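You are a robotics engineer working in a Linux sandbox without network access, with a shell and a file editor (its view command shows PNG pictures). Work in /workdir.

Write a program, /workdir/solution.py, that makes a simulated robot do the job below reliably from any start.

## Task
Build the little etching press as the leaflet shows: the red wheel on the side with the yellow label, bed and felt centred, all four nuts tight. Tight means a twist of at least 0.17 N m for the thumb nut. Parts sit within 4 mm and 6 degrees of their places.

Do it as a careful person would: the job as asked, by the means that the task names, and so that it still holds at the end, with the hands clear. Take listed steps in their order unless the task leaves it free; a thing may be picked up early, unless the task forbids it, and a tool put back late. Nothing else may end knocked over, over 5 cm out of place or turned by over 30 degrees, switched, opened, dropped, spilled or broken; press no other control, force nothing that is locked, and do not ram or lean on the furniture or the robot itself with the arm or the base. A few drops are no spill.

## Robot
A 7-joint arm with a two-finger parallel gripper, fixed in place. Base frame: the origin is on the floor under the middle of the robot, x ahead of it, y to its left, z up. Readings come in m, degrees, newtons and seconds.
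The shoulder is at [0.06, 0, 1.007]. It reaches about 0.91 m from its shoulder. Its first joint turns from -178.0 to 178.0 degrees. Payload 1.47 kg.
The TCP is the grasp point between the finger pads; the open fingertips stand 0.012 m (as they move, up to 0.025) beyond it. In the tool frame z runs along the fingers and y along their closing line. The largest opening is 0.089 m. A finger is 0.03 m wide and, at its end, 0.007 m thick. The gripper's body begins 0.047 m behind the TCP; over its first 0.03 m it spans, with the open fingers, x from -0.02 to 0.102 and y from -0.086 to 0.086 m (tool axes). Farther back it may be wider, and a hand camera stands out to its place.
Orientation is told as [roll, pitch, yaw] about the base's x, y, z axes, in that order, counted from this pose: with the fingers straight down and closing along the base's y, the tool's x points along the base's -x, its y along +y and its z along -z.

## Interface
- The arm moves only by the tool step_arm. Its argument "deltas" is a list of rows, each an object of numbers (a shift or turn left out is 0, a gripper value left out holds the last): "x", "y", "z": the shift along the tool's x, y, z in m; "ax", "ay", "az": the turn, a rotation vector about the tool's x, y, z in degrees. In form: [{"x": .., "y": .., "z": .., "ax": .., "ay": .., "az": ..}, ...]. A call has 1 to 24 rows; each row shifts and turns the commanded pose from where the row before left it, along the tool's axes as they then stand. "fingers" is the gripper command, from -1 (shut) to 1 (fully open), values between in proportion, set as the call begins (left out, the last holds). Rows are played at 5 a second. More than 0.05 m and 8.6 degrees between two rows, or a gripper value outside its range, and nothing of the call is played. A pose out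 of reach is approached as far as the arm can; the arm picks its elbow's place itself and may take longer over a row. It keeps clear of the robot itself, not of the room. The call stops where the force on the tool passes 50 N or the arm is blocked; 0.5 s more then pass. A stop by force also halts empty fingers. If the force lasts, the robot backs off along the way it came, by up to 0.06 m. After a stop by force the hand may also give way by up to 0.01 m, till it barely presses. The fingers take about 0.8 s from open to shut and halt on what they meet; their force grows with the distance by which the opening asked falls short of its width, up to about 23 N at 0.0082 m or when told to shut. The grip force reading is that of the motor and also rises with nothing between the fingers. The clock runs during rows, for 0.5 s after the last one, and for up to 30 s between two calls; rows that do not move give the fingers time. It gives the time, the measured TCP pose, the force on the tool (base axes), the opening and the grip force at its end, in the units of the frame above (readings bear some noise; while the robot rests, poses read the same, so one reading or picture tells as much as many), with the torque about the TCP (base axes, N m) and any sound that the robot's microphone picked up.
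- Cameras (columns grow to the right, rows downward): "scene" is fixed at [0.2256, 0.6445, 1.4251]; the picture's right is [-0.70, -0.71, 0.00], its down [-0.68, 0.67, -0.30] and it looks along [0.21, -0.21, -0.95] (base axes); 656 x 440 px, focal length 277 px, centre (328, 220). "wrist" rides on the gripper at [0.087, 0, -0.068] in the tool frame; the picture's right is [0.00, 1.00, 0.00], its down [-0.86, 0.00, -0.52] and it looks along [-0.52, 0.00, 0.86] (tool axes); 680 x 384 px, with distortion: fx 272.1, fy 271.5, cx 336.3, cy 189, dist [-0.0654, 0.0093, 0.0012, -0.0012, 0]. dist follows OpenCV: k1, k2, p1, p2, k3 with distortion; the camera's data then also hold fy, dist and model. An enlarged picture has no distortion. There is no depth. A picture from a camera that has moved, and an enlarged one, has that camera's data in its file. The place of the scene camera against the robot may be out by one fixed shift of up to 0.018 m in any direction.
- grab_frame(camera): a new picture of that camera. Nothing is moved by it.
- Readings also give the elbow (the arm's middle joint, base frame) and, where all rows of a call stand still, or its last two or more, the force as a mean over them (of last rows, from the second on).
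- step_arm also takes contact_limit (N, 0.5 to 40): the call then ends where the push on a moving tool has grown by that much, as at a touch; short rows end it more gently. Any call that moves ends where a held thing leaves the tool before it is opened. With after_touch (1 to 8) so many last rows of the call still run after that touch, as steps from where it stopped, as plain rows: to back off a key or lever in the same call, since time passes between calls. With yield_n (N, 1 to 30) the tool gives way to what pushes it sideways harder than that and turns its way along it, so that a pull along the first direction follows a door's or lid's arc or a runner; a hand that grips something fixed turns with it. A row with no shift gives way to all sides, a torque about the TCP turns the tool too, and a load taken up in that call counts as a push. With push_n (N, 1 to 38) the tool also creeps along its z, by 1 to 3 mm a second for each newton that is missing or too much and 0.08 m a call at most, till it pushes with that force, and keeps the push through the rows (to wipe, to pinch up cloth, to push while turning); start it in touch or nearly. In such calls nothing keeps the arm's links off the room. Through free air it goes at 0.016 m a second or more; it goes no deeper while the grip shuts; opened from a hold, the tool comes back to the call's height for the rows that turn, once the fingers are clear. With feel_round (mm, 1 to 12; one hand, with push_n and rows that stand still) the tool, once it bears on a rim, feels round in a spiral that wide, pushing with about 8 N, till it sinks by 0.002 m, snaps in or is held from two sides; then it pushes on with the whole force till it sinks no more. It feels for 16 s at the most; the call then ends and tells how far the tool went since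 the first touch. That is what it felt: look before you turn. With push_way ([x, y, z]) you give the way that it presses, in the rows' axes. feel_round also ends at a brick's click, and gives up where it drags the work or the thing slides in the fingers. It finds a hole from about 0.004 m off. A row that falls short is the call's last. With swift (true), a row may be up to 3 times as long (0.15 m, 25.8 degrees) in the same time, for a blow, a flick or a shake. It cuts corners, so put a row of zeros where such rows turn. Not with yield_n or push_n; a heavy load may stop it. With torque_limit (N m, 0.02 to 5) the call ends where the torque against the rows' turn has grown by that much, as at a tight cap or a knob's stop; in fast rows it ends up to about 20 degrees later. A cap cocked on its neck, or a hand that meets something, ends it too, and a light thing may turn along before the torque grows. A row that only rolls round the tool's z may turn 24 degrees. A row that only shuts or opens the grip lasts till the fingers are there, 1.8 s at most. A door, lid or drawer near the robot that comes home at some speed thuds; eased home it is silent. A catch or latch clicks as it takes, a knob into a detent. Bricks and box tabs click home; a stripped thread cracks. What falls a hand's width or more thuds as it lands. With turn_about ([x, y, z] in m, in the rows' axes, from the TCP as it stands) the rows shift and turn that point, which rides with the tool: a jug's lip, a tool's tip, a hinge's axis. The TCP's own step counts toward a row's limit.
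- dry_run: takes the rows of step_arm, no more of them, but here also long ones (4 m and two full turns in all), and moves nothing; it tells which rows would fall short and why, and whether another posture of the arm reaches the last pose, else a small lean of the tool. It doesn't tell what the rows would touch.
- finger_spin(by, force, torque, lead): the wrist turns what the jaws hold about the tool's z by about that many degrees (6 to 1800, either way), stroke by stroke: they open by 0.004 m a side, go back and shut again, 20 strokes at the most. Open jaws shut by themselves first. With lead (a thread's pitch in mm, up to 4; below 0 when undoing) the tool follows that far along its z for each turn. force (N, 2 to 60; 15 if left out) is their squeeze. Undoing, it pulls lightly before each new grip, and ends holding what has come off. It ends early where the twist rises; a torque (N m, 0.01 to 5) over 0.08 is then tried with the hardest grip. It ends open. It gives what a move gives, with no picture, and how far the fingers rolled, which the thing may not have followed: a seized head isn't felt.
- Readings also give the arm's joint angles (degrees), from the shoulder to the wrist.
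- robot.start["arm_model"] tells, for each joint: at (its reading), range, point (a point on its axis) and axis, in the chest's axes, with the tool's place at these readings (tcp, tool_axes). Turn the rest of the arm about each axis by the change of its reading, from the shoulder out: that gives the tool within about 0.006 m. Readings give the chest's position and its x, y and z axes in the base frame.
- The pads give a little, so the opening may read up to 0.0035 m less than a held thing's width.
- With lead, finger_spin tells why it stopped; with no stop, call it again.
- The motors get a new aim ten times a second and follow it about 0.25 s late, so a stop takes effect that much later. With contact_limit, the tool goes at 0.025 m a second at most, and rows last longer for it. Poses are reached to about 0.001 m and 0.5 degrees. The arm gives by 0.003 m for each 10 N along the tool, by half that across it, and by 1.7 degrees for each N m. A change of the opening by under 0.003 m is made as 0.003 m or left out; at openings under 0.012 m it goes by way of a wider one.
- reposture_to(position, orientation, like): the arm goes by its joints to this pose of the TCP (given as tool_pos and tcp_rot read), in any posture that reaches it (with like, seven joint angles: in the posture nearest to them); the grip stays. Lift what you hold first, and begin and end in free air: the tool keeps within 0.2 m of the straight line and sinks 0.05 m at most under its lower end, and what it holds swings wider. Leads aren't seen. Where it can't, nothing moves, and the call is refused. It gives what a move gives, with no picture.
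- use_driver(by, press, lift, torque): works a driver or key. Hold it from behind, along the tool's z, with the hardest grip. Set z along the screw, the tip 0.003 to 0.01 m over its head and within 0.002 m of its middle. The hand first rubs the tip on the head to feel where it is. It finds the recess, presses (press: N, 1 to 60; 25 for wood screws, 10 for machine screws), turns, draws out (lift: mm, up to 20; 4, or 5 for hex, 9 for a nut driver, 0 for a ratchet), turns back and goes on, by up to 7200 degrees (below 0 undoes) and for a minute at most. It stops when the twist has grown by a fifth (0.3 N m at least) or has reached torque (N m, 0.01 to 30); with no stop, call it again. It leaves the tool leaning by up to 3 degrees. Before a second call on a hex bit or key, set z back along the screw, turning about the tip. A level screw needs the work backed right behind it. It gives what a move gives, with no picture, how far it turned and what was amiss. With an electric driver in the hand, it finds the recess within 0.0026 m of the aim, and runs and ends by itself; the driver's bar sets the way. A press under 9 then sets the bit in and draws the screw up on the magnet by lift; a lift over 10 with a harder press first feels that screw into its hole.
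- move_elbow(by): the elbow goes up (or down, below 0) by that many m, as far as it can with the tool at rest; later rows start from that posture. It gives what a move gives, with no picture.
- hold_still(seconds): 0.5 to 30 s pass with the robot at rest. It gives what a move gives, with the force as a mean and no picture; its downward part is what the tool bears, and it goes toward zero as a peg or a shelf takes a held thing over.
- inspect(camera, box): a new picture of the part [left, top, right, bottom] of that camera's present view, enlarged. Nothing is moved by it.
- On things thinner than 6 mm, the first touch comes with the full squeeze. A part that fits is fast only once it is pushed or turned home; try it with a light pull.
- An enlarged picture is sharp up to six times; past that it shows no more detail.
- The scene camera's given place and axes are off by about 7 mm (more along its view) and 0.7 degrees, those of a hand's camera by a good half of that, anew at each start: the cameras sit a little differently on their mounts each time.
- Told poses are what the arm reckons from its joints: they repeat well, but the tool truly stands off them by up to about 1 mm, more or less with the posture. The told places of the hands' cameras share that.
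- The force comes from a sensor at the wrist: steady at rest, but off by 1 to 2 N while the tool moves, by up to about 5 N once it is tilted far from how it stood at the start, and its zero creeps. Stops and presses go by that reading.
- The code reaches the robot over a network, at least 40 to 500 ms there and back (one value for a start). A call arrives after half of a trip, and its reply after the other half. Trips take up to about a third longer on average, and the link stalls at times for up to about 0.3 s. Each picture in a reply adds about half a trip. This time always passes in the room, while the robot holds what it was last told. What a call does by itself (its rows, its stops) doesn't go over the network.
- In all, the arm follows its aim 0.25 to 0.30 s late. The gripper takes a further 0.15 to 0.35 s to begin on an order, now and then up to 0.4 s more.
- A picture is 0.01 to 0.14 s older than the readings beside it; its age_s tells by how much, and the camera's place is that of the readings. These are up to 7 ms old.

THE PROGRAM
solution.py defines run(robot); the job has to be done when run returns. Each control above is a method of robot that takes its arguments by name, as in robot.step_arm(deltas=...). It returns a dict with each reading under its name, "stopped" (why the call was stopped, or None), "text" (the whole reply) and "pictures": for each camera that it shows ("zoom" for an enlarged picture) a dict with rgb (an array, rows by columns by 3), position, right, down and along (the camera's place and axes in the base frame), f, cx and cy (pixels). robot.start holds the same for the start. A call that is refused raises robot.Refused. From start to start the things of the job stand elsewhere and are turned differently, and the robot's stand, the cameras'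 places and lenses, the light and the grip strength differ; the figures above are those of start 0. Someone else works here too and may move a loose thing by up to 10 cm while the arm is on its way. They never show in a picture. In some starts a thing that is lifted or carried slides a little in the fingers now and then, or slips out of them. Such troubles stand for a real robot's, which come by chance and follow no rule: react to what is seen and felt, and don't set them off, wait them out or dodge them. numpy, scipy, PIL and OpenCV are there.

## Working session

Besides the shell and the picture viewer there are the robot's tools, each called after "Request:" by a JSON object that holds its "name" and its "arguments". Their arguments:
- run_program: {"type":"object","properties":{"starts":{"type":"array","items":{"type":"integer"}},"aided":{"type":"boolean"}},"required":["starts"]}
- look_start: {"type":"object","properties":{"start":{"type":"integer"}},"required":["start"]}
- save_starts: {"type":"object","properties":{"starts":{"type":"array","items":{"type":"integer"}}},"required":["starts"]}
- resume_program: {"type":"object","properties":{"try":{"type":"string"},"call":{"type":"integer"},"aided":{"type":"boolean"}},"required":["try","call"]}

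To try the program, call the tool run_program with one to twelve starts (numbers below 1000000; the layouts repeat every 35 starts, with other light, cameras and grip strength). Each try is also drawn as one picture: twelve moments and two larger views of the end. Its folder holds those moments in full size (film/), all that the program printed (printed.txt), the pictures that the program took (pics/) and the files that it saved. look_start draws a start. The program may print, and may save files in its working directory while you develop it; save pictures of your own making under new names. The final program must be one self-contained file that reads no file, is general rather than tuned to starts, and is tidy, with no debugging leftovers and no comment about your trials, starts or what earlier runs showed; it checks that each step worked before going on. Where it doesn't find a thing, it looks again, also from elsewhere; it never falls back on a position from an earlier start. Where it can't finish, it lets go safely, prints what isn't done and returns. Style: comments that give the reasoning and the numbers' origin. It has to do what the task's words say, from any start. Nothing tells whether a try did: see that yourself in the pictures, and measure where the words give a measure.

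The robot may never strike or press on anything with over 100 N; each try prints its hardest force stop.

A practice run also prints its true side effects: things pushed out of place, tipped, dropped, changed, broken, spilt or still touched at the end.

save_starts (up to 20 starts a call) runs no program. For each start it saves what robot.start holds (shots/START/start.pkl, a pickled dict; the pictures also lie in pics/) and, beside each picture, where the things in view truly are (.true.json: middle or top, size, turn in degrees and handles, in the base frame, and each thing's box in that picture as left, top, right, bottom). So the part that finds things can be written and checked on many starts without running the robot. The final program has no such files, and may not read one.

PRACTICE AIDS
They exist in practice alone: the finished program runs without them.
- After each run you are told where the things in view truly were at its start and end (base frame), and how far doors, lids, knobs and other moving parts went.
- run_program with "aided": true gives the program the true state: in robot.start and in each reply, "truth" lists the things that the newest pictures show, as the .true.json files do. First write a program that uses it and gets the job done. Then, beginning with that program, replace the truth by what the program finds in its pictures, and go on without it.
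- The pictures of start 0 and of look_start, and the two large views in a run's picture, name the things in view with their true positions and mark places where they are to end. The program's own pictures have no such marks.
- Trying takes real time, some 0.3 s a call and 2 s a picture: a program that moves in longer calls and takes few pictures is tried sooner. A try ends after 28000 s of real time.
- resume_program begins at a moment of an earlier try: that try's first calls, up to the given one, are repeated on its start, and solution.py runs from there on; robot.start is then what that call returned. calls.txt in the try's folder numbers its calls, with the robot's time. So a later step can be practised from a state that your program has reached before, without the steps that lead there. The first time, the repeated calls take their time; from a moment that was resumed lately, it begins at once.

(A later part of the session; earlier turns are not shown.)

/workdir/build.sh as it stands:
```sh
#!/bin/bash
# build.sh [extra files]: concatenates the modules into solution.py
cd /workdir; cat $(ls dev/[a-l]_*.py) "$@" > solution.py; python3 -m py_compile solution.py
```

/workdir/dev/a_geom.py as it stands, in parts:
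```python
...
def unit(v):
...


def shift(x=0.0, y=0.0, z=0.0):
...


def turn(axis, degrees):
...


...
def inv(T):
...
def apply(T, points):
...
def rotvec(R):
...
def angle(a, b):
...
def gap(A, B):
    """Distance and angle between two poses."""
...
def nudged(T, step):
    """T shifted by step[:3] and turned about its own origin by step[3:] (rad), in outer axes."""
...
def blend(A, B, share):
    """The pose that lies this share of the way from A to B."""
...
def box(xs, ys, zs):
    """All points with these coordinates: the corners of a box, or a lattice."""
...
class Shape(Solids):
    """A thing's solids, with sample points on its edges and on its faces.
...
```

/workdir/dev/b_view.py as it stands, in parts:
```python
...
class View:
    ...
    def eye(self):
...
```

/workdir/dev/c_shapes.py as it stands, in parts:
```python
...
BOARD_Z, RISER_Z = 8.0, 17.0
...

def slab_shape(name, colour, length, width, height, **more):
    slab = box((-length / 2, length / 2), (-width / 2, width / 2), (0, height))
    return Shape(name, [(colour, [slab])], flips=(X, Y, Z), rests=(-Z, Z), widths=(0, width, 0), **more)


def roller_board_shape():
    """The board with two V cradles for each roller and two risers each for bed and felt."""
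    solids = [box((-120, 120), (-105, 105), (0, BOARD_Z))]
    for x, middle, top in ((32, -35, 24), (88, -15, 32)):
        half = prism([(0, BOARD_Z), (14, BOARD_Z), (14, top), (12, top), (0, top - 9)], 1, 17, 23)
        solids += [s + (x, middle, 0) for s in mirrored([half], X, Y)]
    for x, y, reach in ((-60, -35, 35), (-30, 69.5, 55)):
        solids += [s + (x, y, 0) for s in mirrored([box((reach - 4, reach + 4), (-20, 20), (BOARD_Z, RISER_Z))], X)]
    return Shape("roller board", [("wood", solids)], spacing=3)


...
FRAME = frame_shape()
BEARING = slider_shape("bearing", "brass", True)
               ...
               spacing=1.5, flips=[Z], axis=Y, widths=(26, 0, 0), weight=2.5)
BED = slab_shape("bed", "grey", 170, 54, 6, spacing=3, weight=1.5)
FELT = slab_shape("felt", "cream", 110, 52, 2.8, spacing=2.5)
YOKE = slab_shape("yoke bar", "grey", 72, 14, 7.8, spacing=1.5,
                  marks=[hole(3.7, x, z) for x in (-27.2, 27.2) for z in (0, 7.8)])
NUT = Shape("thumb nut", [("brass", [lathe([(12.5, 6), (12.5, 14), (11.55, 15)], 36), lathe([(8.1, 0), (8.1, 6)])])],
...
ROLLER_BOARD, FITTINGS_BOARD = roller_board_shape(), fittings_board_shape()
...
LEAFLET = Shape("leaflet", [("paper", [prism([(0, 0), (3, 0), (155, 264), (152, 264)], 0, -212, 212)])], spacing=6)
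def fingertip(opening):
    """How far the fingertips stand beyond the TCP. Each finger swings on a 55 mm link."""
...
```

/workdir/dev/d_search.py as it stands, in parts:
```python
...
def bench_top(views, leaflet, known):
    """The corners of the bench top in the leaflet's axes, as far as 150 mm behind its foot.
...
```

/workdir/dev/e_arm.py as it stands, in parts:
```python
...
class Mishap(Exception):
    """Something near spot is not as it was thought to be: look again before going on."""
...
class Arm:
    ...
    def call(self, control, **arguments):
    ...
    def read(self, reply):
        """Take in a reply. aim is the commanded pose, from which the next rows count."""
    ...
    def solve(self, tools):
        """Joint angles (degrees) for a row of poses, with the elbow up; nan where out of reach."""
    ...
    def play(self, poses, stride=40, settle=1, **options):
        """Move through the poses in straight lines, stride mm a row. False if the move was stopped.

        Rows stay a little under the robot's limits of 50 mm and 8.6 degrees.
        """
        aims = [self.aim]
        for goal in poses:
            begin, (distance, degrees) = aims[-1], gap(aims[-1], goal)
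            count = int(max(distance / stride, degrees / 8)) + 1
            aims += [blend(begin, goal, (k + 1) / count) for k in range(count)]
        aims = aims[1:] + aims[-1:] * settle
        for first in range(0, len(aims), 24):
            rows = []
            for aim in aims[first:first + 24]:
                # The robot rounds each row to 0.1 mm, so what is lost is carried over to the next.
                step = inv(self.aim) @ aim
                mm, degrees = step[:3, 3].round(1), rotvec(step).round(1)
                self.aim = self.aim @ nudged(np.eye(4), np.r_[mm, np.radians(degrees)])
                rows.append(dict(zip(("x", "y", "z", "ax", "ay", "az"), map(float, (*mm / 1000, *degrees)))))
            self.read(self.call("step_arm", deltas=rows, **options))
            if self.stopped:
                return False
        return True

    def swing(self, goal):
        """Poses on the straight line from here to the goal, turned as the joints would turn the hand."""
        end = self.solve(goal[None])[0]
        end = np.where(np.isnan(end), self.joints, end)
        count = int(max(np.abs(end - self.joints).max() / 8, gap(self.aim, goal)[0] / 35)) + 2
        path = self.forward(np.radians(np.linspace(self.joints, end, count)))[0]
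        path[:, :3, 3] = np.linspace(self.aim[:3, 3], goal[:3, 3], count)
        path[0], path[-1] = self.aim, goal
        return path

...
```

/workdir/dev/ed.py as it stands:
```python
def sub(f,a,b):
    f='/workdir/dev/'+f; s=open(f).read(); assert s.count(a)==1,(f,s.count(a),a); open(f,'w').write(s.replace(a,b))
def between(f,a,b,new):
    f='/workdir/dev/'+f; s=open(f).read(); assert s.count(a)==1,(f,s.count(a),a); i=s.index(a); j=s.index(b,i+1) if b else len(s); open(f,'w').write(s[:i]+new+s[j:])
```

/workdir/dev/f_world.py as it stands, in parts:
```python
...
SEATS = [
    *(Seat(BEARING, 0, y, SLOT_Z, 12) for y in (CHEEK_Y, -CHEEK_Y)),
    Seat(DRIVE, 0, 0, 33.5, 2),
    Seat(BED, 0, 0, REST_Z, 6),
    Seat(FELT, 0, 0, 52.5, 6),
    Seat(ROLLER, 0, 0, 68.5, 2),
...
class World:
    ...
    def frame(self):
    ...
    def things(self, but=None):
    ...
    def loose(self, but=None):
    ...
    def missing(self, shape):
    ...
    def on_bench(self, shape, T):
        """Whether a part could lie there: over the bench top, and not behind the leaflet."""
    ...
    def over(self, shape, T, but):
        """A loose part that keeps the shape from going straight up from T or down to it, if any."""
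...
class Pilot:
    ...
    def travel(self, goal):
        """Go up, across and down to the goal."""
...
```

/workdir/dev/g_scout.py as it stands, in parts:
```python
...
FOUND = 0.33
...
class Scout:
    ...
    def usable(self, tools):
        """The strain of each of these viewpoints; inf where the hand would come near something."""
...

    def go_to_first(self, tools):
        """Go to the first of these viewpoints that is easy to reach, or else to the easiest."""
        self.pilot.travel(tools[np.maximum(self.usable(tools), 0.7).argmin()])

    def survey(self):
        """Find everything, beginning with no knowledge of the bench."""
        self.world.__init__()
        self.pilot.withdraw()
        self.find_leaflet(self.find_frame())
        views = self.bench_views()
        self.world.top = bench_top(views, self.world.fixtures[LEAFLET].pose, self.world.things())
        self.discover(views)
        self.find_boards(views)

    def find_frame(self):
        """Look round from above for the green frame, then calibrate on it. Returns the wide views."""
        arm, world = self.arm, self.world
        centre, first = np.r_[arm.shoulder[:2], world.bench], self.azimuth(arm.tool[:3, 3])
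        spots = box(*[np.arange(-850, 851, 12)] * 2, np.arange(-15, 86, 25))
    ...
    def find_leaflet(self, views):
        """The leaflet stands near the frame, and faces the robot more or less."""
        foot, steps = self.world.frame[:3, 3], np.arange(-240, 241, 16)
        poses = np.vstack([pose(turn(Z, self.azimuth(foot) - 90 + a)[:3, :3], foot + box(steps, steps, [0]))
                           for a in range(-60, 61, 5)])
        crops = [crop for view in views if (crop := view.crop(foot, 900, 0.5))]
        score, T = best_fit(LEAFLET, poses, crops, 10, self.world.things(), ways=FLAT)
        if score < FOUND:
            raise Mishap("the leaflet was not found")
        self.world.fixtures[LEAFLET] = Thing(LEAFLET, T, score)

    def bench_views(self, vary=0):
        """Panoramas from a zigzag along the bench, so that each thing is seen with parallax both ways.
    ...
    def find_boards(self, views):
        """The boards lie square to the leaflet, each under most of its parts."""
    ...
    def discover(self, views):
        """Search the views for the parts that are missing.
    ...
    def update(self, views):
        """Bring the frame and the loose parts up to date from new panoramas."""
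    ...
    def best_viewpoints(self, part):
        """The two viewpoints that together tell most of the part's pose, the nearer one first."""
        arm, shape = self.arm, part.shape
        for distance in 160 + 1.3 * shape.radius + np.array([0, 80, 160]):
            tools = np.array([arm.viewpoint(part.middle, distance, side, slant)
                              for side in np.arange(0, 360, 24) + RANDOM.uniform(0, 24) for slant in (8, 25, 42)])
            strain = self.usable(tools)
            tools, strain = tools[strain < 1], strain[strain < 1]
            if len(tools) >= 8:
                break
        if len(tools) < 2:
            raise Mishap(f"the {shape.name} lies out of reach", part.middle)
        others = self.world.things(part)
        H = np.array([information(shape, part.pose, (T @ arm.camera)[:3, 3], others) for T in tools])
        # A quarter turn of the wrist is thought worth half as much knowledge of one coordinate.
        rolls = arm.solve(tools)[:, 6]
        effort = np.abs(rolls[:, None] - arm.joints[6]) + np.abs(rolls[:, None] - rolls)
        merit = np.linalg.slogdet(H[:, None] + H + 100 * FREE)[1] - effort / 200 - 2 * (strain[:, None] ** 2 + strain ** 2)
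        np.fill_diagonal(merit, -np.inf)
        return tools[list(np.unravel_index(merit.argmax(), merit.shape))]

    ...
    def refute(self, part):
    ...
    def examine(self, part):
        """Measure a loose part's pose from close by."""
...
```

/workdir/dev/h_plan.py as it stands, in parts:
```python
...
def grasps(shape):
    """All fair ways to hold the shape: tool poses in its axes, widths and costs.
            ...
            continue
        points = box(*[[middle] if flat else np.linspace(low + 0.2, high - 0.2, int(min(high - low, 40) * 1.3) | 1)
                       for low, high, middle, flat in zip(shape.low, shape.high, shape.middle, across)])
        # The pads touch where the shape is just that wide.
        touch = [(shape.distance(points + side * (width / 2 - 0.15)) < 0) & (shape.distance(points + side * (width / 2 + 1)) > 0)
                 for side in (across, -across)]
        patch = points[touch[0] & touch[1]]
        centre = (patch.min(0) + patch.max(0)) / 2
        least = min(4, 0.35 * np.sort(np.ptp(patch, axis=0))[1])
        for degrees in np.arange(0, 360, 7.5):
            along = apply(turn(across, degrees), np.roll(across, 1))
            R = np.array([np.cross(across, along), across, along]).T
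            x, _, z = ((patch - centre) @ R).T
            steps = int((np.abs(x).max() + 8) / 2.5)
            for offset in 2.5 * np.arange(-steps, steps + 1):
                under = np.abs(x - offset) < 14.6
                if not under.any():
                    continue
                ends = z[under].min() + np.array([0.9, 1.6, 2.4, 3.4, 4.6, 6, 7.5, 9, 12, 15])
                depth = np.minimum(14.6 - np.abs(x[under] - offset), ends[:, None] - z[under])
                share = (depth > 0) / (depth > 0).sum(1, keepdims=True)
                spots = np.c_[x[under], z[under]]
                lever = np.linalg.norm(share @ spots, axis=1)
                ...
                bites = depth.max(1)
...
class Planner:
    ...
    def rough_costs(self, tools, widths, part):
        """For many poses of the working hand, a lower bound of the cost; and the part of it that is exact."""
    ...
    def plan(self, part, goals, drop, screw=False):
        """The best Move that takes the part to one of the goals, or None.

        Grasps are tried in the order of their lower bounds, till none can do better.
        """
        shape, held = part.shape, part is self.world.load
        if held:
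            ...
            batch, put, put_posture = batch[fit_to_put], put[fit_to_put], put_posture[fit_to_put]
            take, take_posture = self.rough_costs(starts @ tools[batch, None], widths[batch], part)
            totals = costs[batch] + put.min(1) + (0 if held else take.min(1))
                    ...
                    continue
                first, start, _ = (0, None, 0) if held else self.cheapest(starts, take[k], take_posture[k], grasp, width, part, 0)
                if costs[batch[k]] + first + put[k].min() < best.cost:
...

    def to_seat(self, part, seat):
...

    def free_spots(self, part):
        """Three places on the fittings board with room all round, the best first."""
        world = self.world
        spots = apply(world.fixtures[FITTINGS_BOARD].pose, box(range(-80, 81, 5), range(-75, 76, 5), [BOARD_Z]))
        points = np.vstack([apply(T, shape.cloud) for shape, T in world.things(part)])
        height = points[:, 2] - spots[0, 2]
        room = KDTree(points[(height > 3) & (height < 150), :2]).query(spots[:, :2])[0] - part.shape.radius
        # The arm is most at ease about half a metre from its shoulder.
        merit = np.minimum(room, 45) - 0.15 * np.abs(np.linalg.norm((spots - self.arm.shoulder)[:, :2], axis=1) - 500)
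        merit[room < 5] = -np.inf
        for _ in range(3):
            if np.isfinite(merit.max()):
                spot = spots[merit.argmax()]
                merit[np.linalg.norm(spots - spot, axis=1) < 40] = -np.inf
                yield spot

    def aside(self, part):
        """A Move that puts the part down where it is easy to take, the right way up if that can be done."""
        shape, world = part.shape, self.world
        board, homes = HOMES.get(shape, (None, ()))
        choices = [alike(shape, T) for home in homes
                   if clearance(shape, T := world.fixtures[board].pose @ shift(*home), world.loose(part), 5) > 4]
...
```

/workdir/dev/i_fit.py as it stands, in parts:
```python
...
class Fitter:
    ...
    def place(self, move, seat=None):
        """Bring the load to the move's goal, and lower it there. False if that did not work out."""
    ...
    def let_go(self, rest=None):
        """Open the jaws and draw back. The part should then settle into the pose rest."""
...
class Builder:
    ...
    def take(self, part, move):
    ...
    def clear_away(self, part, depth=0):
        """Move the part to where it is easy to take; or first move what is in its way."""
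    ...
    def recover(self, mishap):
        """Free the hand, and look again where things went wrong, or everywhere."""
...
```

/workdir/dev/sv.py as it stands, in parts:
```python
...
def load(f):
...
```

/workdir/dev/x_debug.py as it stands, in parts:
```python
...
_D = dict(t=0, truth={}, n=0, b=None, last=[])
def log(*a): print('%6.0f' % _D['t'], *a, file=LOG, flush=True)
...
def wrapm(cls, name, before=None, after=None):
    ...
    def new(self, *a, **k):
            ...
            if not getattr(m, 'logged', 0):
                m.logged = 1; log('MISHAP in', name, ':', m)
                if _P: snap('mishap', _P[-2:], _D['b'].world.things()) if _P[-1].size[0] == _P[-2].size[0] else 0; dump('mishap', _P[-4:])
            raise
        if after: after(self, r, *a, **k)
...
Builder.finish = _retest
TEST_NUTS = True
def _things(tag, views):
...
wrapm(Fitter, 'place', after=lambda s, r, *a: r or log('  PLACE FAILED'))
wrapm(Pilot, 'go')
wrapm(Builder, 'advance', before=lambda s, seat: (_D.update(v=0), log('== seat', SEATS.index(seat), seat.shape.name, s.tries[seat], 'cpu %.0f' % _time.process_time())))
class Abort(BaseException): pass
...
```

```bash
cd /workdir && grep -n "def on_bench\|REACH\|doubt \*\|def bench_top\|DBG" dev/[a-l]_*.py | head; python3 - <<'E'
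import re
L=open('runs/014_start9/log.txt').read().splitlines()
print('\n'.join(l[:200] for l in L[-14:]))
E
sed -n 285,312p runs/014_start9/calls.txt | tr '\n' ';'; grep -n -B3 -A6 "MISHAP" runs/014_start6/log.txt | grep -v "     play" | cut -c1-210 | head -70
```

```text
dev/b_view.py:283:        count += doubt * (len(facing) - len(index))
dev/d_search.py:207:def bench_top(views, leaflet, known):
dev/f_world.py:94:    def on_bench(self, shape, T):
dev/g_scout.py:10:REACH = 910  # of the arm, from its shoulder
dev/g_scout.py:151:        spots = spots[np.linalg.norm(spots - self.arm.shoulder, axis=1) < REACH]
   444 MISHAP in grip : the fingers met something beside the drive roller
   463     missing [] pic 20
   463 == seat 2 drive roller 5 cpu 141
   476   examine drive roller 0.64 moved [ 0.2 -0.   0.1] F[-157.4  -48.6   39. ] up[-0.91  0.06 -0.42] yaw -173.0 err [ 0.3 -0.8 -0. ] true tilt 4 yaw -43.0 frame [0. 0. 0.] -0.00 pic 21
   476 MISHAP in advance : what was taken for the drive roller may be something else
   496     missing ['drive roller'] pic 23
   496 == seat 2 drive roller 6 cpu 170
   496 MISHAP in advance : a drive roller is missing
   543 MISHAP in go : the arm fell short of a pose
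   562 MISHAP in go : the arm fell short of a pose
   582     update drive roller 0.42 [171. 584. 778.] up [-0.26  0.15  0.95]
   582     missing [] pic 27
   592 ABORT
   592 END cpu 179 MB 428
285 527.6 s inspect;286 527.9 s inspect;287 528.2 s inspect;288 531.3 s step_arm;289 531.5 s inspect;290 531.8 s inspect;291 532.1 s inspect;292 532.4 s inspect;293 532.7 s inspect;294 533.1 s inspect;295 536.4 s step_arm;296 536.6 s inspect;297 536.9 s inspect;298 537.2 s inspect;299 537.5 s inspect;300 537.9 s inspect;301 538.2 s inspect;302 541.3 s step_arm;303 542.2 s step_arm;304 543.1 s step_arm;305 546.4 s step_arm;306 547.5 s step_arm;307 547.7 s inspect;308 548.0 s inspect;309 548.3 s inspect;310 548.6 s inspect;311 548.9 s inspect;312 549.2 s inspect;77-   517 == seat 6 pressure block 1 cpu 119
78-   531   examine pressure block 0.86 moved [0.  0.2 0. ] F[260.4 -27.1   8.1] up[-0. -0.  1.] yaw -107.2 err [-0.1 -0.7 -0.3] true tilt 0 yaw -152.0 frame [0. 0. 0.] 0.00 pic 22
79-   531   plan pressure block 2 c2.1 w17 tip[0.  0.  6.8] lean 0 0 lift 1
80:   549 MISHAP in grip : the jaws did not get the pressure block
81-   574     update pressure block 0.71 [485. 280. 755.] up [0. 0. 1.]
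82-   574     missing [] pic 24
83-   574 == seat 6 pressure block 2 cpu 127
84-   592   examine pressure block 0.87 moved [ 0.2 -0.1  0.3] F[186.2 -25.7   7.9] up[-0. -0.  1.] yaw 40.9 err [-0.1 -0.7 -0.4] true tilt 0 yaw 176.0 frame [0. 0. 0.] 0.00 pic 25
85-   592   plan pressure block 2 c2.6 w17 tip[-5.   0.   7.6] lean 7 7 lift 0
86-   617   grip 16.8 off [ 0.1   0.02 -0.3 ] F [ 0.8 -1.1 -0.5] j [  50.    20.9  -14.7  126.9    0.9   27.1 -140.7]
--
133-   942   plan thumb nut 24 c1.7 w25 tip[0. 0. 5.] lean 0 0 lift 0
134-   962   grip 24.9 off [ 0.21  0.01 -0.72] F [ 0.2 -0.1 -0.5] j [  49.5   15.4  -22.   134.4   10.8   31.9 -123.1]
136:   965 MISHAP in check_load : the thumb nut slipped from the jaws
137-   985     update thumb nut 0.68 [457. 202. 755.] up [-0. -0.  1.]
138-   985     missing [] pic 41
139-   985 == seat 10 thumb nut 3 cpu 168
140-  1002   examine thumb nut 0.70 moved [0.1 0.3 0.2] F[ 220.8 -101.1    7.9] up[-0. -0.  1.] yaw -30.1 err [-0.2  0.2  0.1] true tilt 0 yaw 87.0 frame [0. 0. 0.] 0.00 pic 42
141-  1002   plan thumb nut 24 c1.7 w25 tip[0. 0. 5.] lean 0 0 lift 0
142-  1022   grip 24.9 off [-0.27  0.57  0.28] F [ 0.  -0.4 -0.6] j [  37.9   15.   -10.5  134.     5.2   31.1 -115.6]
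--
166-  1262   lowered, left 0.2
167-  1284    spin 360 the grip shut on nothing F[-25.5 -39.1 137.6] up[ 0.  0. -1.] yaw 130.2 [ 35.   11.9  23.8 118.9  -6.5  50.2 -23. ] ['fingers rolled: 230.0']
168-  1287 == seat 11 thumb nut 2 cpu 174
169:  1298 MISHAP in examine : the thumb nut is not where it was
170-  1313     update thumb nut 0.57 [291. 425. 751.] up [-0.87  0.5   0.  ]
171-  1313     missing [] pic 48
172-  1331   slab bed F[-2.2 -0.6 52.3] up[ 0.   -0.01 -1.  ] yaw -0.0 err [-0.7 -0.3 -0.9] true tilt 0 yaw 136.0
173-  1331   slab felt F[-0.3 -1.4 51.8] up[-0.01  0.    1.  ] yaw -0.3 err [ 0.2 -0.1 -0.9] true tilt 0 yaw -44.0
174-  1331 == seat 11 thumb nut 3 cpu 184
175-  1349   examine thumb nut 0.79 moved [-0.1 -0.1  1.5] F[-47.  -56.5  12.1] up[-0.97 -0.25 -0.  ] yaw 46.3 err [-0.4 -0.  -1. ] true tilt 90 yaw -120.0 frame [0. 0. 0.] 0.00 pic 50
```

```bash
cd /workdir && sed -n 158,168p runs/014_start6/log.txt | cut -c1-220; echo; grep -h -B2 "spin 360" runs/014*/log.txt runs/012*/log.txt | grep -v lowered | grep -v "^--" | sed 's/stopped in row.*F \[/STOP F [/; s/M \[[^]]*\]//; s/up\[[^]]*\]//' | cut -c1-150 | head -56
```

```text
  1205 == seat 10 thumb nut 4 cpu 171
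  1216   examine thumb nut 0.83 moved [ 0.2 -0.1  0.3] F[ 26.9  37.  101.3] up[-0. -0.  1.] yaw 0.5 err [-0.3 -0.4 -0.4] true tilt 0 yaw 67.0 frame [0.21 0.2  0.01] -0.16 pic 44
  1216 == seat 11 thumb nut 1 cpu 172
  1229   examine thumb nut 0.79 moved [ 0.3  0.1 -0.1] F[ 266.8 -107.6    8.1] up[-0. -0.  1.] yaw -66.4 err [-0.4  0.1  0.4] true tilt 0 yaw -40.0 frame [0. 0. 0.] 0.00 pic 45
  1229   plan thumb nut 24 c1.6 w25 tip[0. 0. 5.] lean 0 0 lift 0
  1248   grip 24.3 off [0.27 0.29 0.03] F [ 0.6 -0.3 -0.4] j [ 15.9  16.3   5.2 131.7  -3.1  32.2 -39.7]
  1257   in hand [ 0.01 -0.03  0.27] [-0.17 -0.06 -0.  ] 0.55 err [-0.8 -0.1 -0.5] true tilt 0 yaw 32.0 goal [ 0.14 -0.14  0.  ] pic 46
  1262      play 1.5 stopped in row 6: the force on the tool changed by as much a F [ 2.1  1.1 -3.8] M [ 0.07  0.02 -0.01] F[-26.4 -36.6 107.2] up[-0.   -0.01  1.  ] yaw 0.1
  1262   lowered, left 0.2
  1284    spin 360 the grip shut on nothing F[-25.5 -39.1 137.6] up[ 0.  0. -1.] yaw 130.2 [ 35.   11.9  23.8 118.9  -6.5  50.2 -23. ] ['fingers rolled: 230.0']
  1287 == seat 11 thumb nut 2 cpu 174

  1082      play 1.5 STOP F [-1.  -0.7 -0.4]  F[ 27.3  36.6 106.8]  yaw -0.1
  1102    spin 360  F[ 27.3  37.2 135.9]  yaw -0.2 [ 80.8  27.4 -25.4  98.3  13.5  57.7  94.3] ['fingers rolled: 360.0']
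  1297      play 1.5 STOP F [-1.3 -1.  -0.8]  F[-26.5 -37.4 107.1]  yaw -0.1
  1317    spin 360  F[-26.6 -37.6 136. ]  yaw 0.2 [ 57.3  15.3  10.3 113.5  -3.4  51.7 112.7] ['fingers rolled: 360.0']
  1512      play 1.5 STOP F [-0.6 -0.1 -0.6]  F[ 27.  -37.3 106.8]  yaw -0.3
  1532    spin 360  F[ 27.3 -37.4 135.8]  yaw -0.1 [ 49.5  12.4  12.3 117.5  -3.2  50.4 107. ] ['fingers rolled: 360.0']
  1737      play 1.5 STOP F [-0.2  0.2 -0.1]  F[-27.   36.6 107. ]  yaw -0.1
  1757    spin 360  F[-26.9  36.6 136.1]  yaw -0.1 [ 60.7  27.6   4.6  95.1  -2.6  57.4 109.8] ['fingers rolled: 360.0']
  1135      play 1.5 STOP F [-0.9  0.3  0.5]  F[ 27.   36.7 107. ]  yaw -179.8
  1163    spin 360  F[ 25.9  36.9 137.3]  yaw 0.0 [57.3 35.   4.5 83.2 -3.3 61.9 15.5] ['fingers rolled: 360.0']
  1358      play 1.5 STOP F [-0.6  0.3  0.8]  F[-27.8 -37.4 106.2]  yaw -179.6
  1387    spin 360  F[-28.4 -37.4 136. ]  yaw -0.2 [ 37.4  23.3  19.5 103.2  -9.2  55.1  13.8] ['fingers rolled: 360.0']
  1578      play 1.5 STOP F [-0.7  0.8  1.1]  F[ 26.6 -37.3 107.1]  yaw -179.8
  1607    spin 360  F[ 27.2 -37.  136.7]  yaw 0.3 [ 39.7  33.8  18.4  87.  -12.   61.   13.7] ['fingers rolled: 360.0']
  1860      play 1.5 STOP F [-0.5 -0.1  0.2]  F[-27.5  37.1 107. ]  yaw -179.9
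  1888    spin 360  F[-27.5  36.7 136.6]  yaw -0.3 [ 42.9  26.3  22.2  99.4 -11.7  56.3  22.7] ['fingers rolled: 360.0']
   984      play 1.5 STOP F [-0.3  0.3 -0.7]  F[ 26.6  36.9 106.8]  yaw 179.9
  1012    spin 360  F[ 27.4  37.  136.5]  yaw 0.0 [44.5 51.   4.1 56.1 -3.  73.1 73.8] ['fingers rolled: 360.0']
  1213      play 1.5 STOP F [-0.5  0.   0.2]  F[-27.8 -36.8 107.4]  yaw -0.1
  1233    spin 360  F[-27.2 -36.7 137. ]  yaw 0.2 [48.  30.   2.  91.  -0.8 59.3 75.6] ['fingers rolled: 360.0']
  1444      play None  F [-0.2  1.2  4.5]  F[ 26.4 -36.9 107.7]  yaw -0.2
  1465    spin 360  F[ 27.3 -37.  136.5]  yaw -0.2 [42.4 32.8  3.  86.7 -1.7 60.4 71.7] ['fingers rolled: 360.0']
  1714      play 1.5 STOP F [-1.6 -1.3 -0.8]  F[-26.4  37.2 107. ]  yaw 179.9
  1743    spin 360  F[-27.7  37.2 136.5]  yaw -0.3 [49.  46.4  4.  64.2 -3.3 69.6 79. ] ['fingers rolled: 360.0']
  1046      play None  F [-0.2 -1.1  5.4]  F[ 27.3  37.7 108. ]  yaw -0.1
  1066    spin 360  F[ 27.1  37.6 135.8]  yaw -0.0 [ 63.6  23.8 -14.9 101.9   8.   55.3  90. ] ['fingers rolled: 360.0']
  1262      play 1.5 STOP F [ 2.1  1.1 -3.8]  F[-26.4 -36.6 107.2]  yaw 0.1
  1284    spin 360 the grip shut on nothing F[-25.5 -39.1 137.6]  yaw 130.2 [ 35.   11.9  23.8 118.9  -6.5  50.2 -23. ] ['fingers rolled: 230.0']
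  1444      play 1.5 STOP F [ 1.1 -0.7 -0.2]  F[-26.6 -36.2 107.4]  yaw 0.0
  1464    spin 360  F[-27.1 -36.3 136.1]  yaw -0.2 [ 49.9  11.8   8.2 118.2  -2.3  50.2 104. ] ['fingers rolled: 360.0']
  1670      play 1.5 STOP F [ 0.4 -0.3 -0.5]  F[ 27.1 -36.5 107.5]  yaw -0.1
  1689    spin 360  F[ 27.2 -36.7 136.9]  yaw -0.3 [ 37.   10.4  15.2 120.2  -3.8  49.8  99.1] ['fingers rolled: 360.0']
  1932      play 1.5 STOP F [ 0.8 -0.6 -0.3]  F[-26.6  37.4 107.2]  yaw -0.2
  1951    spin 360  F[-27.2  37.4 136.1]  yaw -0.3 [ 57.9  24.2  -2.  100.3   1.2  55.3 100.3] ['fingers rolled: 360.0']
  1183      play 1.5 STOP F [-0.4 -0.6  0.7]  F[ 26.7  37.6 106.9]  yaw 0.0
  1212    spin 360  F[ 28.1  37.3 136. ]  yaw 179.8 [ 72.7  24.  -11.3 101.1   5.9  55.4 105.8]
  1441      play 1.5 STOP F [-0.6 -0.5  1. ]  F[-26.3 -36.7 106.4]  yaw 0.1
  1470    spin 360  F[-26.4 -37.1 135.9]  yaw -180.0 [ 54.9  35.    1.5  83.1  -1.4  62.4 103.5]
  1671      play 1.5  F [-1.2 -2.   2.5]  F[ 27.5 -36.5 106.8]  yaw -0.3
  1700    spin 360  F[ 27.5 -36.6 135.6]  yaw 179.4 [ 58.   37.8   3.8  78.8  -2.9  63.7 109.5]
  1910      play 1.5 STOP F [-0.3 -1.5  0.7]  F[-26.3  37.2 106.1]  yaw 0.1
  1939    spin 360  F[-26.5  37.  137.2]  yaw -179.8 [ 51.   20.8   7.1 105.2  -2.6  54.2 105.9]
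  1126      play 1.5 STOP F [0.4 0.3 0.7]  F[ 27.   36.9 107.1]  yaw -0.2
  1146    spin 360  F[ 27.1  36.6 141.9]  yaw -0.4 [  7.4  13.4  11.6 115.2  -3.4  51.9 113.6]
  1348      play 1.5 STOP F [0.1 0.1 0.8]  F[-27.4 -37.1 107.1]  yaw -0.0
  1368    spin 360  F[-27.8 -37.  136.8]  yaw 0.1 [ 26.4   5.9   1.5 125.8  -0.2  48.1 120.6]
  1576      play 1.5 STOP F [0.7 0.4 0.9]  F[ 26.9 -36.8 107.2]  yaw -0.0
  1596    spin 360  F[ 26.2 -37.  136.6]  yaw 0.5 [ 19.4   1.9   2.6 130.7  -0.3  47.7 114.3]
  1801      play 1.5 STOP F [0.6 0.7 0.8]  F[-26.8  37.2 106.8]  yaw -0.2
  1821    spin 360  F[-27.6  37.5 137.2]  yaw -0.7 [ 40.   18.1 -17.7 110.2   7.1  52.8 112. ]
  1083      play 1.5 STOP F [-1.7  0.   0.8]  F[ 26.5  37.1 107.1]  yaw 179.9
  1103    spin 360  F[ 26.7  37.1 136.9]  yaw 180.0 [ 37.3  -4.4  32.3 137.1   3.2  46.6 123. ]
  1297      play 1.5 STOP F [-1.3 -0.8  1.8]  F[-27.  -37.2 107.7]  yaw 0.1
  1325    spin 360  F[-26.9 -37.1 136.7]  yaw -179.8 [ 29.9   3.5  28.9 129.2  -2.2  47.7 115.6]
  1605      play 1.5 STOP F [-1.5 -0.7  0.8]  F[ 26.8 -36.9 107.1]  yaw 0.0
  1633    spin 360  F[ 26.9 -36.8 135.4]  yaw 179.8 [ 43.2   7.7  21.8 124.4  -3.7  47.9 122.9]
```

```bash
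cd /workdir && python3 - <<'E'
exec(open('dev/ed.py').read())
# --- rows never exceed the limits, even after the arm has fallen short
between('e_arm.py','        for first in range(0, len(aims), 24):','    def swing(','''        for first in range(0, len(aims), 24):
            rows = []
            for aim in aims[first:first + 24]:
                # An arm that has fallen behind catches up row by row. And since the robot
                # rounds each row to 0.1 mm, what is lost is carried over to the next.
                distance, degrees = gap(self.aim, aim)
                step = inv(self.aim) @ blend(self.aim, aim, 1 / max(1, distance / 49, degrees / 8.4))
                mm, degrees = step[:3, 3].round(1), rotvec(step).round(1)
                self.aim = self.aim @ nudged(np.eye(4), np.r_[mm, np.radians(degrees)])
                rows.append(dict(zip(("x", "y", "z", "ax", "ay", "az"), map(float, (*mm / 1000, *degrees)))))
            self.read(self.call("step_arm", deltas=rows, **options))
            if self.stopped:
                return False
        return True

''')
between('g_scout.py','    def go_to_first(','    def survey(','''    def go_to_first(self, tools):
        """Go to the first of these viewpoints that is easy to reach, or else to the easiest.

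        If none can be reached, they are all drawn toward a place where the arm is at ease.
        """
        tools, shoulder = np.array(tools), self.arm.shoulder
        easy = np.r_[shoulder[:2] + 430 * unit(tools[0, :2, 3] - shoulder[:2]), self.world.bench + 330]
        for _ in range(8):
            strain = self.usable(tools)
            if strain.min() < 1:
                return self.pilot.travel(tools[np.maximum(strain, 0.7).argmin()])
            tools[:, :3, 3] += 0.2 * (easy - tools[:, :3, 3])
        raise Mishap("no viewpoint could be reached")

''')
sub('g_scout.py','''        self.discover(views)
        self.find_boards(views)
''','''        self.discover(views)
        self.find_boards(views)
        # A part that has not been found might stand in the hand's way.
        for _ in range(2):
            if any(self.world.missing(seat.shape) for seat in SEATS):
                self.update(self.bench_views(vary=1))
''')
sub('g_scout.py','''            raise Mishap(f"the {shape.name} lies out of reach", part.middle)
''','''            if not part.seat:
                self.refute(part)
            raise Mishap(f"the {shape.name} lies out of reach")
''')
sub('g_scout.py','''        if score < FOUND:
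            self.refute(part)''','''        if score < FOUND or not self.world.on_bench(shape, T):
            self.refute(part)''')
sub('c_shapes.py','''def slab_shape(name, colour, length, width, height, **more):
    slab = box((-length / 2, length / 2), (-width / 2, width / 2), (0, height))
    return Shape(name, [(colour, [slab])], flips=(X, Y, Z), rests=(-Z, Z), widths=(0, width, 0), **more)
''','''def slab_shape(name, colour, length, width, height, rests=(-Z, Z), **more):
    slab = box((-length / 2, length / 2), (-width / 2, width / 2), (0, height))
    widths = length if length < 80 else 0, width, round(height)
    return Shape(name, [(colour, [slab])], flips=(X, Y, Z), rests=rests, widths=widths, **more)
''')
sub('c_shapes.py','''YOKE = slab_shape("yoke bar", "grey", 72, 14, 7.8, spacing=1.5,
''','''YOKE = slab_shape("yoke bar", "grey", 72, 14, 7.8, rests=(-Z, Y, -Y, Z), spacing=1.5,
''')
E
cat > dev/t20.py <<'E'
exec(open('/workdir/dev/sv.py').read())
np.set_printoptions(suppress=True,precision=2,linewidth=200)
def show(tag,m,t0): print(tag, m and 'c%.1f w%d tip%s lean %s %d lift %d goal %s up %s' % (m.cost, m.width, apply(m.grasp, [0, 0, fingertip(m.width)]).round(1), m.start is not None and round(angle((m.start @ m.grasp)[:3, 2], -Z)), angle((m.goal @ m.grasp)[:3, 2], -Z), m.lift, m.goal[:3,3].round(), m.goal[:3,2]),'%.1fs'%(time.process_time()-t0))
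if __name__=='__main__':
    D,V,b=load('runs/014_start3/d046*'); p=D['list'][D['index']]
    t=time.process_time(); show('yoke seat',b.planner.to_seat(p,SEATS[9]),t); t=time.process_time(); show('yoke aside',b.planner.aside(p),t)
    D,V,b=load('runs/014_start9/d002*'); w=b.world; w.parts=[p for p in w.parts if p.shape is not FELT]; b.scout.discover(V)
    for seat in SEATS[:6]:
        p=[p for p in w.loose() if p.shape is seat.shape][0]; print(p.shape.name,'over',(o:=w.over(*p,p)) and o.shape.name)
        if seat.shape is not BEARING:
            t=time.process_time(); show('  seat',b.planner.to_seat(p,seat),t); t=time.process_time(); show('  aside',b.planner.aside(p),t)
        p.pose=w.frame@seat.pose; p.seat=seat
E
python3 dev/t20.py
```

```text
yoke seat c5.0 w72 tip[ 0.  -1.7  5.9] lean 11 29 lift 1 goal [341. 400. 841.] up [-0.  0. -1.] 1.7s
yoke aside c5.6 w72 tip[ 0.  -1.   7.2] lean 11 30 lift 2 goal [512. 304. 765.] up [ 0.  0. -1.] 1.1s
bearing over None
bearing over None
drive roller over None
  seat c3.8 w26 tip[ 0.   0.3 -3.3] lean 17 7 lift 0 goal [330. 525. 774.] up [0. 0. 1.] 2.3s
  aside c4.0 w26 tip[ 0.  -6.5 -2.4] lean 26 26 lift 0 goal [180. 591. 779.] up [ 0.18 -0.18  0.97] 3.8s
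bed over None
  seat c8.6 w54 tip[72.7  0.  -0.2] lean 8 7 lift 6 goal [330. 525. 787.] up [0. 0. 1.] 2.0s
  aside c5.0 w54 tip[-8.1  0.   4. ] lean 30 29 lift 0 goal [153. 734. 758.] up [-0. -0.  1.] 0.3s
felt over None
  seat c10.9 w52 tip[-43.9   0.   -3.7] lean 3 60 lift 6 goal [330. 525. 796.] up [-0. -0. -1.] 2.0s
  aside None 0.0s
top roller over None
  seat c5.3 w26 tip[ 0.  -4.7 -2.6] lean 17 7 lift 0 goal [330. 525. 809.] up [0. 0. 1.] 1.6s
  aside c5.6 w26 tip[ 0.  -4.7 -2.6] lean 17 7 lift 2 goal [125. 615. 771.] up [-0. -0.  1.] 2.4s
```

```bash
cd /workdir && python3 - <<'E'
exec(open('dev/ed.py').read())
between('c_shapes.py','def slab_shape(','def roller_board_shape','''def slab_shape(name, colour, length, width, height, rests=(-Z, Z), **more):
    slab = box((-length / 2, length / 2), (-width / 2, width / 2), (0, height))
    return Shape(name, [(colour, [slab])], flips=(X, Y, Z), rests=rests, **more)


''')
sub('c_shapes.py','spacing=3, weight=1.5)','spacing=3, widths=(0, 54, 0), weight=1.5)')
sub('c_shapes.py','2.8, spacing=2.5)','2.8, spacing=2.5, widths=(0, 52, 0))')
sub('c_shapes.py','rests=(-Z, Y, -Y, Z), spacing=1.5,','rests=(-Z, Y, -Y, Z), spacing=1.5, widths=(72, 14, 8),')
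between('h_plan.py','    def free_spots(','    def aside(','''    def free_spots(self, part):
        """Three places with room all round, on the fittings board or else on the bare bench; the best first."""
        world, radius = self.world, part.shape.radius
        (left, near, _), (right, _, _) = world.top.min(0) + radius + 30, world.top.max(0) - radius - 30
        levels = [apply(world.fixtures[FITTINGS_BOARD].pose, box(range(-80, 81, 5), range(-75, 76, 5), [BOARD_Z])),
                  apply(world.fixtures[LEAFLET].pose, box(np.arange(left, right, 8), np.arange(near, 0, 8), [0]))]
        points = np.vstack([apply(T, shape.cloud) for shape, T in world.things(part)])
        room = np.concatenate([KDTree(points[np.abs(points[:, 2] - spots[0, 2] - 78) < 75, :2]).query(spots[:, :2])[0]
                               for spots in levels]) - radius
        spots = np.vstack(levels)
        # The arm is most at ease about half a metre from its shoulder.
        merit = (np.minimum(room, 45) + 2 * (spots[:, 2] - world.bench)
                 - 0.15 * np.abs(np.linalg.norm((spots - self.arm.shoulder)[:, :2], axis=1) - 500))
        merit[room < 5] = -np.inf
        for _ in range(3):
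            if np.isfinite(merit.max()):
                spot = spots[merit.argmax()]
                merit[np.linalg.norm(spots - spot, axis=1) < 40] = -np.inf
                yield spot

''')
sub('h_plan.py','least = min(4, 0.35 * np.sort','least = min(4, 0.3 * np.sort')
sub('h_plan.py','''        Grasps are tried in the order of their lower bounds, till none can do better.
''','''        Grasps are tried in the order of their lower bounds, till none can do better. The
        fingers come down by touch, so a grasp may reach 1 mm into what the part lies on.
''')
sub('h_plan.py','self.rough_costs(starts @ tools[batch, None]','self.rough_costs(shift(z=1) @ starts @ tools[batch, None]')
sub('h_plan.py','grasp, width, part, 0)','grasp, width, part, 1)')
E
cat > dev/t21.py <<'E'
exec(open('/workdir/dev/t20.py').read().split("if __name__")[0])
D,V,b=load('runs/014_start17/d002*'); w=b.world
w.top=bench_top(V,w.fixtures[LEAFLET].pose,[w.fixtures[FRAME],w.fixtures[LEAFLET]])
for seat in SEATS[:4]:
    p=[p for p in w.loose() if p.shape is seat.shape][0]
    if seat.shape is BED:
        home=p.pose
        for s in b.planner.free_spots(p):
            p.pose=shift(*s)@turn(Z,20); t=time.process_time(); show('bed flat %s seat'%s,b.planner.to_seat(p,seat),t); t=time.process_time(); show('  aside',b.planner.aside(p),t); break
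    p.pose=w.frame@seat.pose; p.seat=seat
p=[p for p in w.loose() if p.shape is FELT][0]
t=time.process_time(); show('felt home',b.planner.to_seat(p,SEATS[4]),t)
for s in list(b.planner.free_spots(p))[:1]:
  for dz in (0.5,0,-0.5,-1):
    p.pose=shift(*s)@shift(z=dz)@turn(Z,20); t=time.process_time(); show('felt flat %s seat'%s,b.planner.to_seat(p,SEATS[4]),t); t=time.process_time(); show('  aside',b.planner.aside(p),t)
E
python3 dev/t21.py
```

```text
felt home c6.1 w52 tip[-57.5   0.    7.7] lean 0 0 lift 5 goal [488. 479. 796.] up [-0.  0. -1.] 1.7s
felt flat [ 94.83 745.92 741.04] seat None 0.2s
  aside c9.2 w52 tip[6.3 0.  5.5] lean 30 30 lift 0 goal [229. 652. 758.] up [ 0. -0.  1.] 0.6s
felt flat [ 94.83 745.92 741.04] seat None 0.2s
  aside c10.1 w52 tip[0.  0.  6.3] lean 30 30 lift 0 goal [229. 652. 758.] up [ 0. -0.  1.] 0.7s
felt flat [ 94.83 745.92 741.04] seat None 0.2s
  aside c10.8 w52 tip[0.  0.  6.3] lean 30 30 lift 0 goal [229. 652. 758.] up [ 0. -0.  1.] 0.7s
felt flat [ 94.83 745.92 741.04] seat None 0.2s
  aside c12.1 w52 tip[8.3 0.  7. ] lean 30 30 lift 0 goal [229. 652. 758.] up [ 0. -0.  1.] 0.7s
```

```bash
cd /workdir && python3 - <<'E'
exec(open('dev/ed.py').read())
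sub('h_plan.py','''                depth = np.minimum(14.6 - np.abs(x[under] - offset), ends[:, None] - z[under])
''','''                side, front = 14.6 - np.abs(x[under] - offset), ends[:, None] - z[under]
                corner = 2.6 - np.hypot(2.6 - side, 2.6 - front)  # the pad's corners are rounded
                depth = np.where(np.maximum(side, front) < 2.6, corner, np.minimum(side, front))
''')
sub('h_plan.py','''                share = (depth > 0) / (depth > 0).sum(1, keepdims=True)
''','''                share = (depth > 0) / np.maximum((depth > 0).sum(1, keepdims=True), 1)
''')
sub('x_debug.py','TEST_NUTS = True','TEST_NUTS = False')
sub('x_debug.py','''wrapm(Pilot, 'go')
''','''wrapm(Pilot, 'go', before=lambda s, poses, stride: _D.update(goal=poses[-1]))
''')
sub('x_debug.py','''m.logged = 1; log('MISHAP in', name, ':', m)
''','''m.logged = 1; log('MISHAP in', name, ':', m)
                if name == 'go': a_ = _D['b'].arm; log('    joints', a_.joints, 'model', a_.solve(_D['goal'][None]), 'gap', np.round(gap(a_.tool, _D['goal']), 1), a_.tool[:3, 3])
''')
E
python3 dev/t21.py | head -4
cat > dev/x_felt.py <<'E'

def _build(self):
    w, sc, pl, ft = self.world, self.scout, self.planner, self.fitter
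    sc.survey()
    for shape, yaws in ((FELT, (0, 60, 120)), (YOKE, (30,))):
      for yaw in yaws:
        try:
            part = [p for p in w.loose() if p.shape is shape][0]
            sc.examine(part)
            spot = next(pl.free_spots(part))
            move = pl.plan(part, shift(*spot) @ np.array([turn(Z, yaw + a) for a in (0, 180)]), 6)
            self.take(part, move); ft.place(move); ft.let_go(move.goal)
            sc.examine(part)
            if shape is YOKE:
                YOKE.widths = (72, 0, 0); grasps.cache_clear()
            _D['v'] = 1
            self.clear_away(part)
            _D['v'] = 0
            sc.examine(part)
        except Mishap as m:
            self.recover(m)
Builder.build = _build
E
./build.sh dev/x_debug.py dev/x_felt.py
```

```text
felt home c6.1 w52 tip[-57.5   0.    7.7] lean 0 0 lift 5 goal [488. 479. 796.] up [-0.  0. -1.] 1.6s
felt flat [ 94.83 745.92 741.04] seat None 0.2s
  aside c9.3 w52 tip[6.3 0.  5.5] lean 30 30 lift 0 goal [229. 652. 758.] up [ 0. -0.  1.] 0.6s
felt flat [ 94.83 745.92 741.04] seat None 0.2s
```

Request:
{"name": "run_program", "arguments": {"starts": [11,12], "aided": true}}

```text
start 11: the program crashed; ended at 178 s after 100 calls; force stops 0; side effects: none; picture: runs/015_start11/film.png
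truly, at the start (base frame, m): press frame middle [0.248, 0.385, 0.795], turned 124.0 degrees; drive roller middle [0.121, 0.476, 0.778], turned -47.0 degrees; press bed middle [0.11, 0.627, 0.76], turned -47.0 degrees; felt pad middle [0.013, 0.577, 0.758], turned -47.0 degrees; top roller middle [0.076, 0.51, 0.77], turned -47.0 degrees; brass bearing middle [0.353, 0.283, 0.756], turned -19.0 degrees; pressure block middle [0.45, 0.201, 0.756], turned -45.0 degrees; yoke bar middle [0.441, 0.304, 0.761], turned -45.0 degrees; brass bearing middle [0.421, 0.264, 0.756], turned -37.0 degrees; pressure block middle [0.458, 0.126, 0.756], turned 105.0 degrees; yoke bar middle [0.516, 0.229, 0.761], turned -45.0 degrees; thumb nut middle [0.322, 0.251, 0.755], turned 18.0 degrees; thumb nut middle [0.337, 0.191, 0.755], turned -180.0 degrees; thumb nut middle [0.417, 0.148, 0.755], turned 30.0 degrees; thumb nut middle [0.64, 0.199, 0.747], turned 65.0 degrees; roller board middle [0.079, 0.557, 0.756], turned -47.0 degrees
truly, at the end (base frame, m): press frame middle [0.248, 0.385, 0.795], turned 124.0 degrees; drive roller middle [0.121, 0.475, 0.778], turned -47.0 degrees; press bed middle [0.11, 0.627, 0.76], turned -47.0 degrees; felt pad middle [0.557, 0.034, 0.741], turned -180.0 degrees; top roller middle [0.076, 0.51, 0.77], turned -47.0 degrees; brass bearing middle [0.353, 0.283, 0.756], turned -19.0 degrees; pressure block middle [0.45, 0.201, 0.756], turned -45.0 degrees; yoke bar middle [0.441, 0.304, 0.761], turned -45.0 degrees; brass bearing middle [0.421, 0.264, 0.756], turned -37.0 degrees; pressure block middle [0.458, 0.126, 0.756], turned 105.0 degrees; yoke bar middle [0.516, 0.229, 0.761], turned -45.0 degrees; thumb nut middle [0.322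, 0.251, 0.755], turned 18.0 degrees; thumb nut middle [0.337, 0.191, 0.755], turned -180.0 degrees; thumb nut middle [0.417, 0.148, 0.755], turned 30.0 degrees; thumb nut middle [0.64, 0.199, 0.747], turned 65.0 degrees; fittings board middle [0.429, 0.217, 0.748], turned -45.0 degrees
Traceback (most recent call last):
  File "solution.py", line 2359, in run
    try: _run(_Spy(robot))
         ~~~~^^^^^^^^^^^^^
  File "solution.py", line 2226, in run
    builder.build()
    ~~~~~~~~~~~~~^^
  File "solution.py", line 2371, in _build
    part = [p for p in w.loose() if p.shape is shape][0]
           ~~~~~~~~~~~~~~~~~~~~~~~~~~~~~~~~~~~~~~~~~~^^^
IndexError: list index out of range

start 12: the program crashed; ended at 268 s after 111 calls; force stops 0; side effects: none; picture: runs/015_start12/film.png
truly, at the start (base frame, m): press frame middle [0.296, 0.428, 0.795], turned -4.0 degrees; drive roller middle [0.158, 0.512, 0.778], turned -43.0 degrees; press bed middle [0.139, 0.663, 0.76], turned -43.0 degrees; felt pad middle [0.045, 0.608, 0.758], turned -43.0 degrees; top roller middle [0.112, 0.545, 0.77], turned -43.0 degrees; brass bearing middle [0.421, 0.319, 0.756], turned -73.0 degrees; pressure block middle [0.485, 0.236, 0.756], turned -45.0 degrees; yoke bar middle [0.477, 0.339, 0.761], turned -45.0 degrees; brass bearing middle [0.448, 0.273, 0.756], turned -45.0 degrees; pressure block middle [0.639, 0.224, 0.748], turned 153.0 degrees; yoke bar middle [0.552, 0.264, 0.761], turned -45.0 degrees; thumb nut middle [0.364, 0.266, 0.755], turned -45.0 degrees; thumb nut middle [0.393, 0.213, 0.755], turned -52.0 degrees; thumb nut middle [0.44, 0.189, 0.755], turned -45.0 degrees; thumb nut middle [0.538, 0.119, 0.747], turned 123.0 degrees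; fittings board middle [0.465, 0.252, 0.748], turned -45.0 degrees
truly, at the end (base frame, m): press frame middle [0.296, 0.428, 0.795], turned -4.0 degrees; drive roller middle [0.158, 0.512, 0.778], turned -43.0 degrees; press bed middle [0.139, 0.663, 0.76], turned -43.0 degrees; felt pad middle [0.045, 0.607, 0.758], turned 136.0 degrees; top roller middle [0.111, 0.545, 0.77], turned -43.0 degrees; brass bearing middle [0.421, 0.319, 0.756], turned -73.0 degrees; pressure block middle [0.485, 0.236, 0.756], turned -45.0 degrees; yoke bar middle [0.477, 0.339, 0.761], turned -45.0 degrees; brass bearing middle [0.448, 0.273, 0.756], turned -45.0 degrees; pressure block middle [0.639, 0.224, 0.748], turned 153.0 degrees; yoke bar middle [0.552, 0.264, 0.761], turned -45.0 degrees; thumb nut middle [0.44, 0.189, 0.755], turned -45.0 degrees; thumb nut middle [0.538, 0.119, 0.747], turned 123.0 degrees; roller board middle [0.112, 0.592, 0.756], turned -43.0 degrees; press leaflet middle [0.426, 0.613, 0.873], turned -44.0 degrees
Traceback (most recent call last):
  File "solution.py", line 2359, in run
    try: _run(_Spy(robot))
         ~~~~^^^^^^^^^^^^^
  File "solution.py", line 2226, in run
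    builder.build()
    ~~~~~~~~~~~~~^^
  File "solution.py", line 2375, in _build
    self.take(part, move); ft.place(move); ft.let_go(move.goal)
    ~~~~~~~~~^^^^^^^^^^^^
  File "solution.py", line 2090, in take
    self.fitter.grip(part, move)
    ~~~~~~~~~~~~~~~~^^^^^^^^^^^^
  File "solution.py", line 2271, in new
    try: r = old(self, *a, **k)
             ~~~^^^^^^^^^^^^^^^
  File "solution.py", line 1913, in grip
    arm.fingers(move.width + PLAY)
                ^^^^^^^^^^
AttributeError: 'NoneType' object has no attribute 'width'
```

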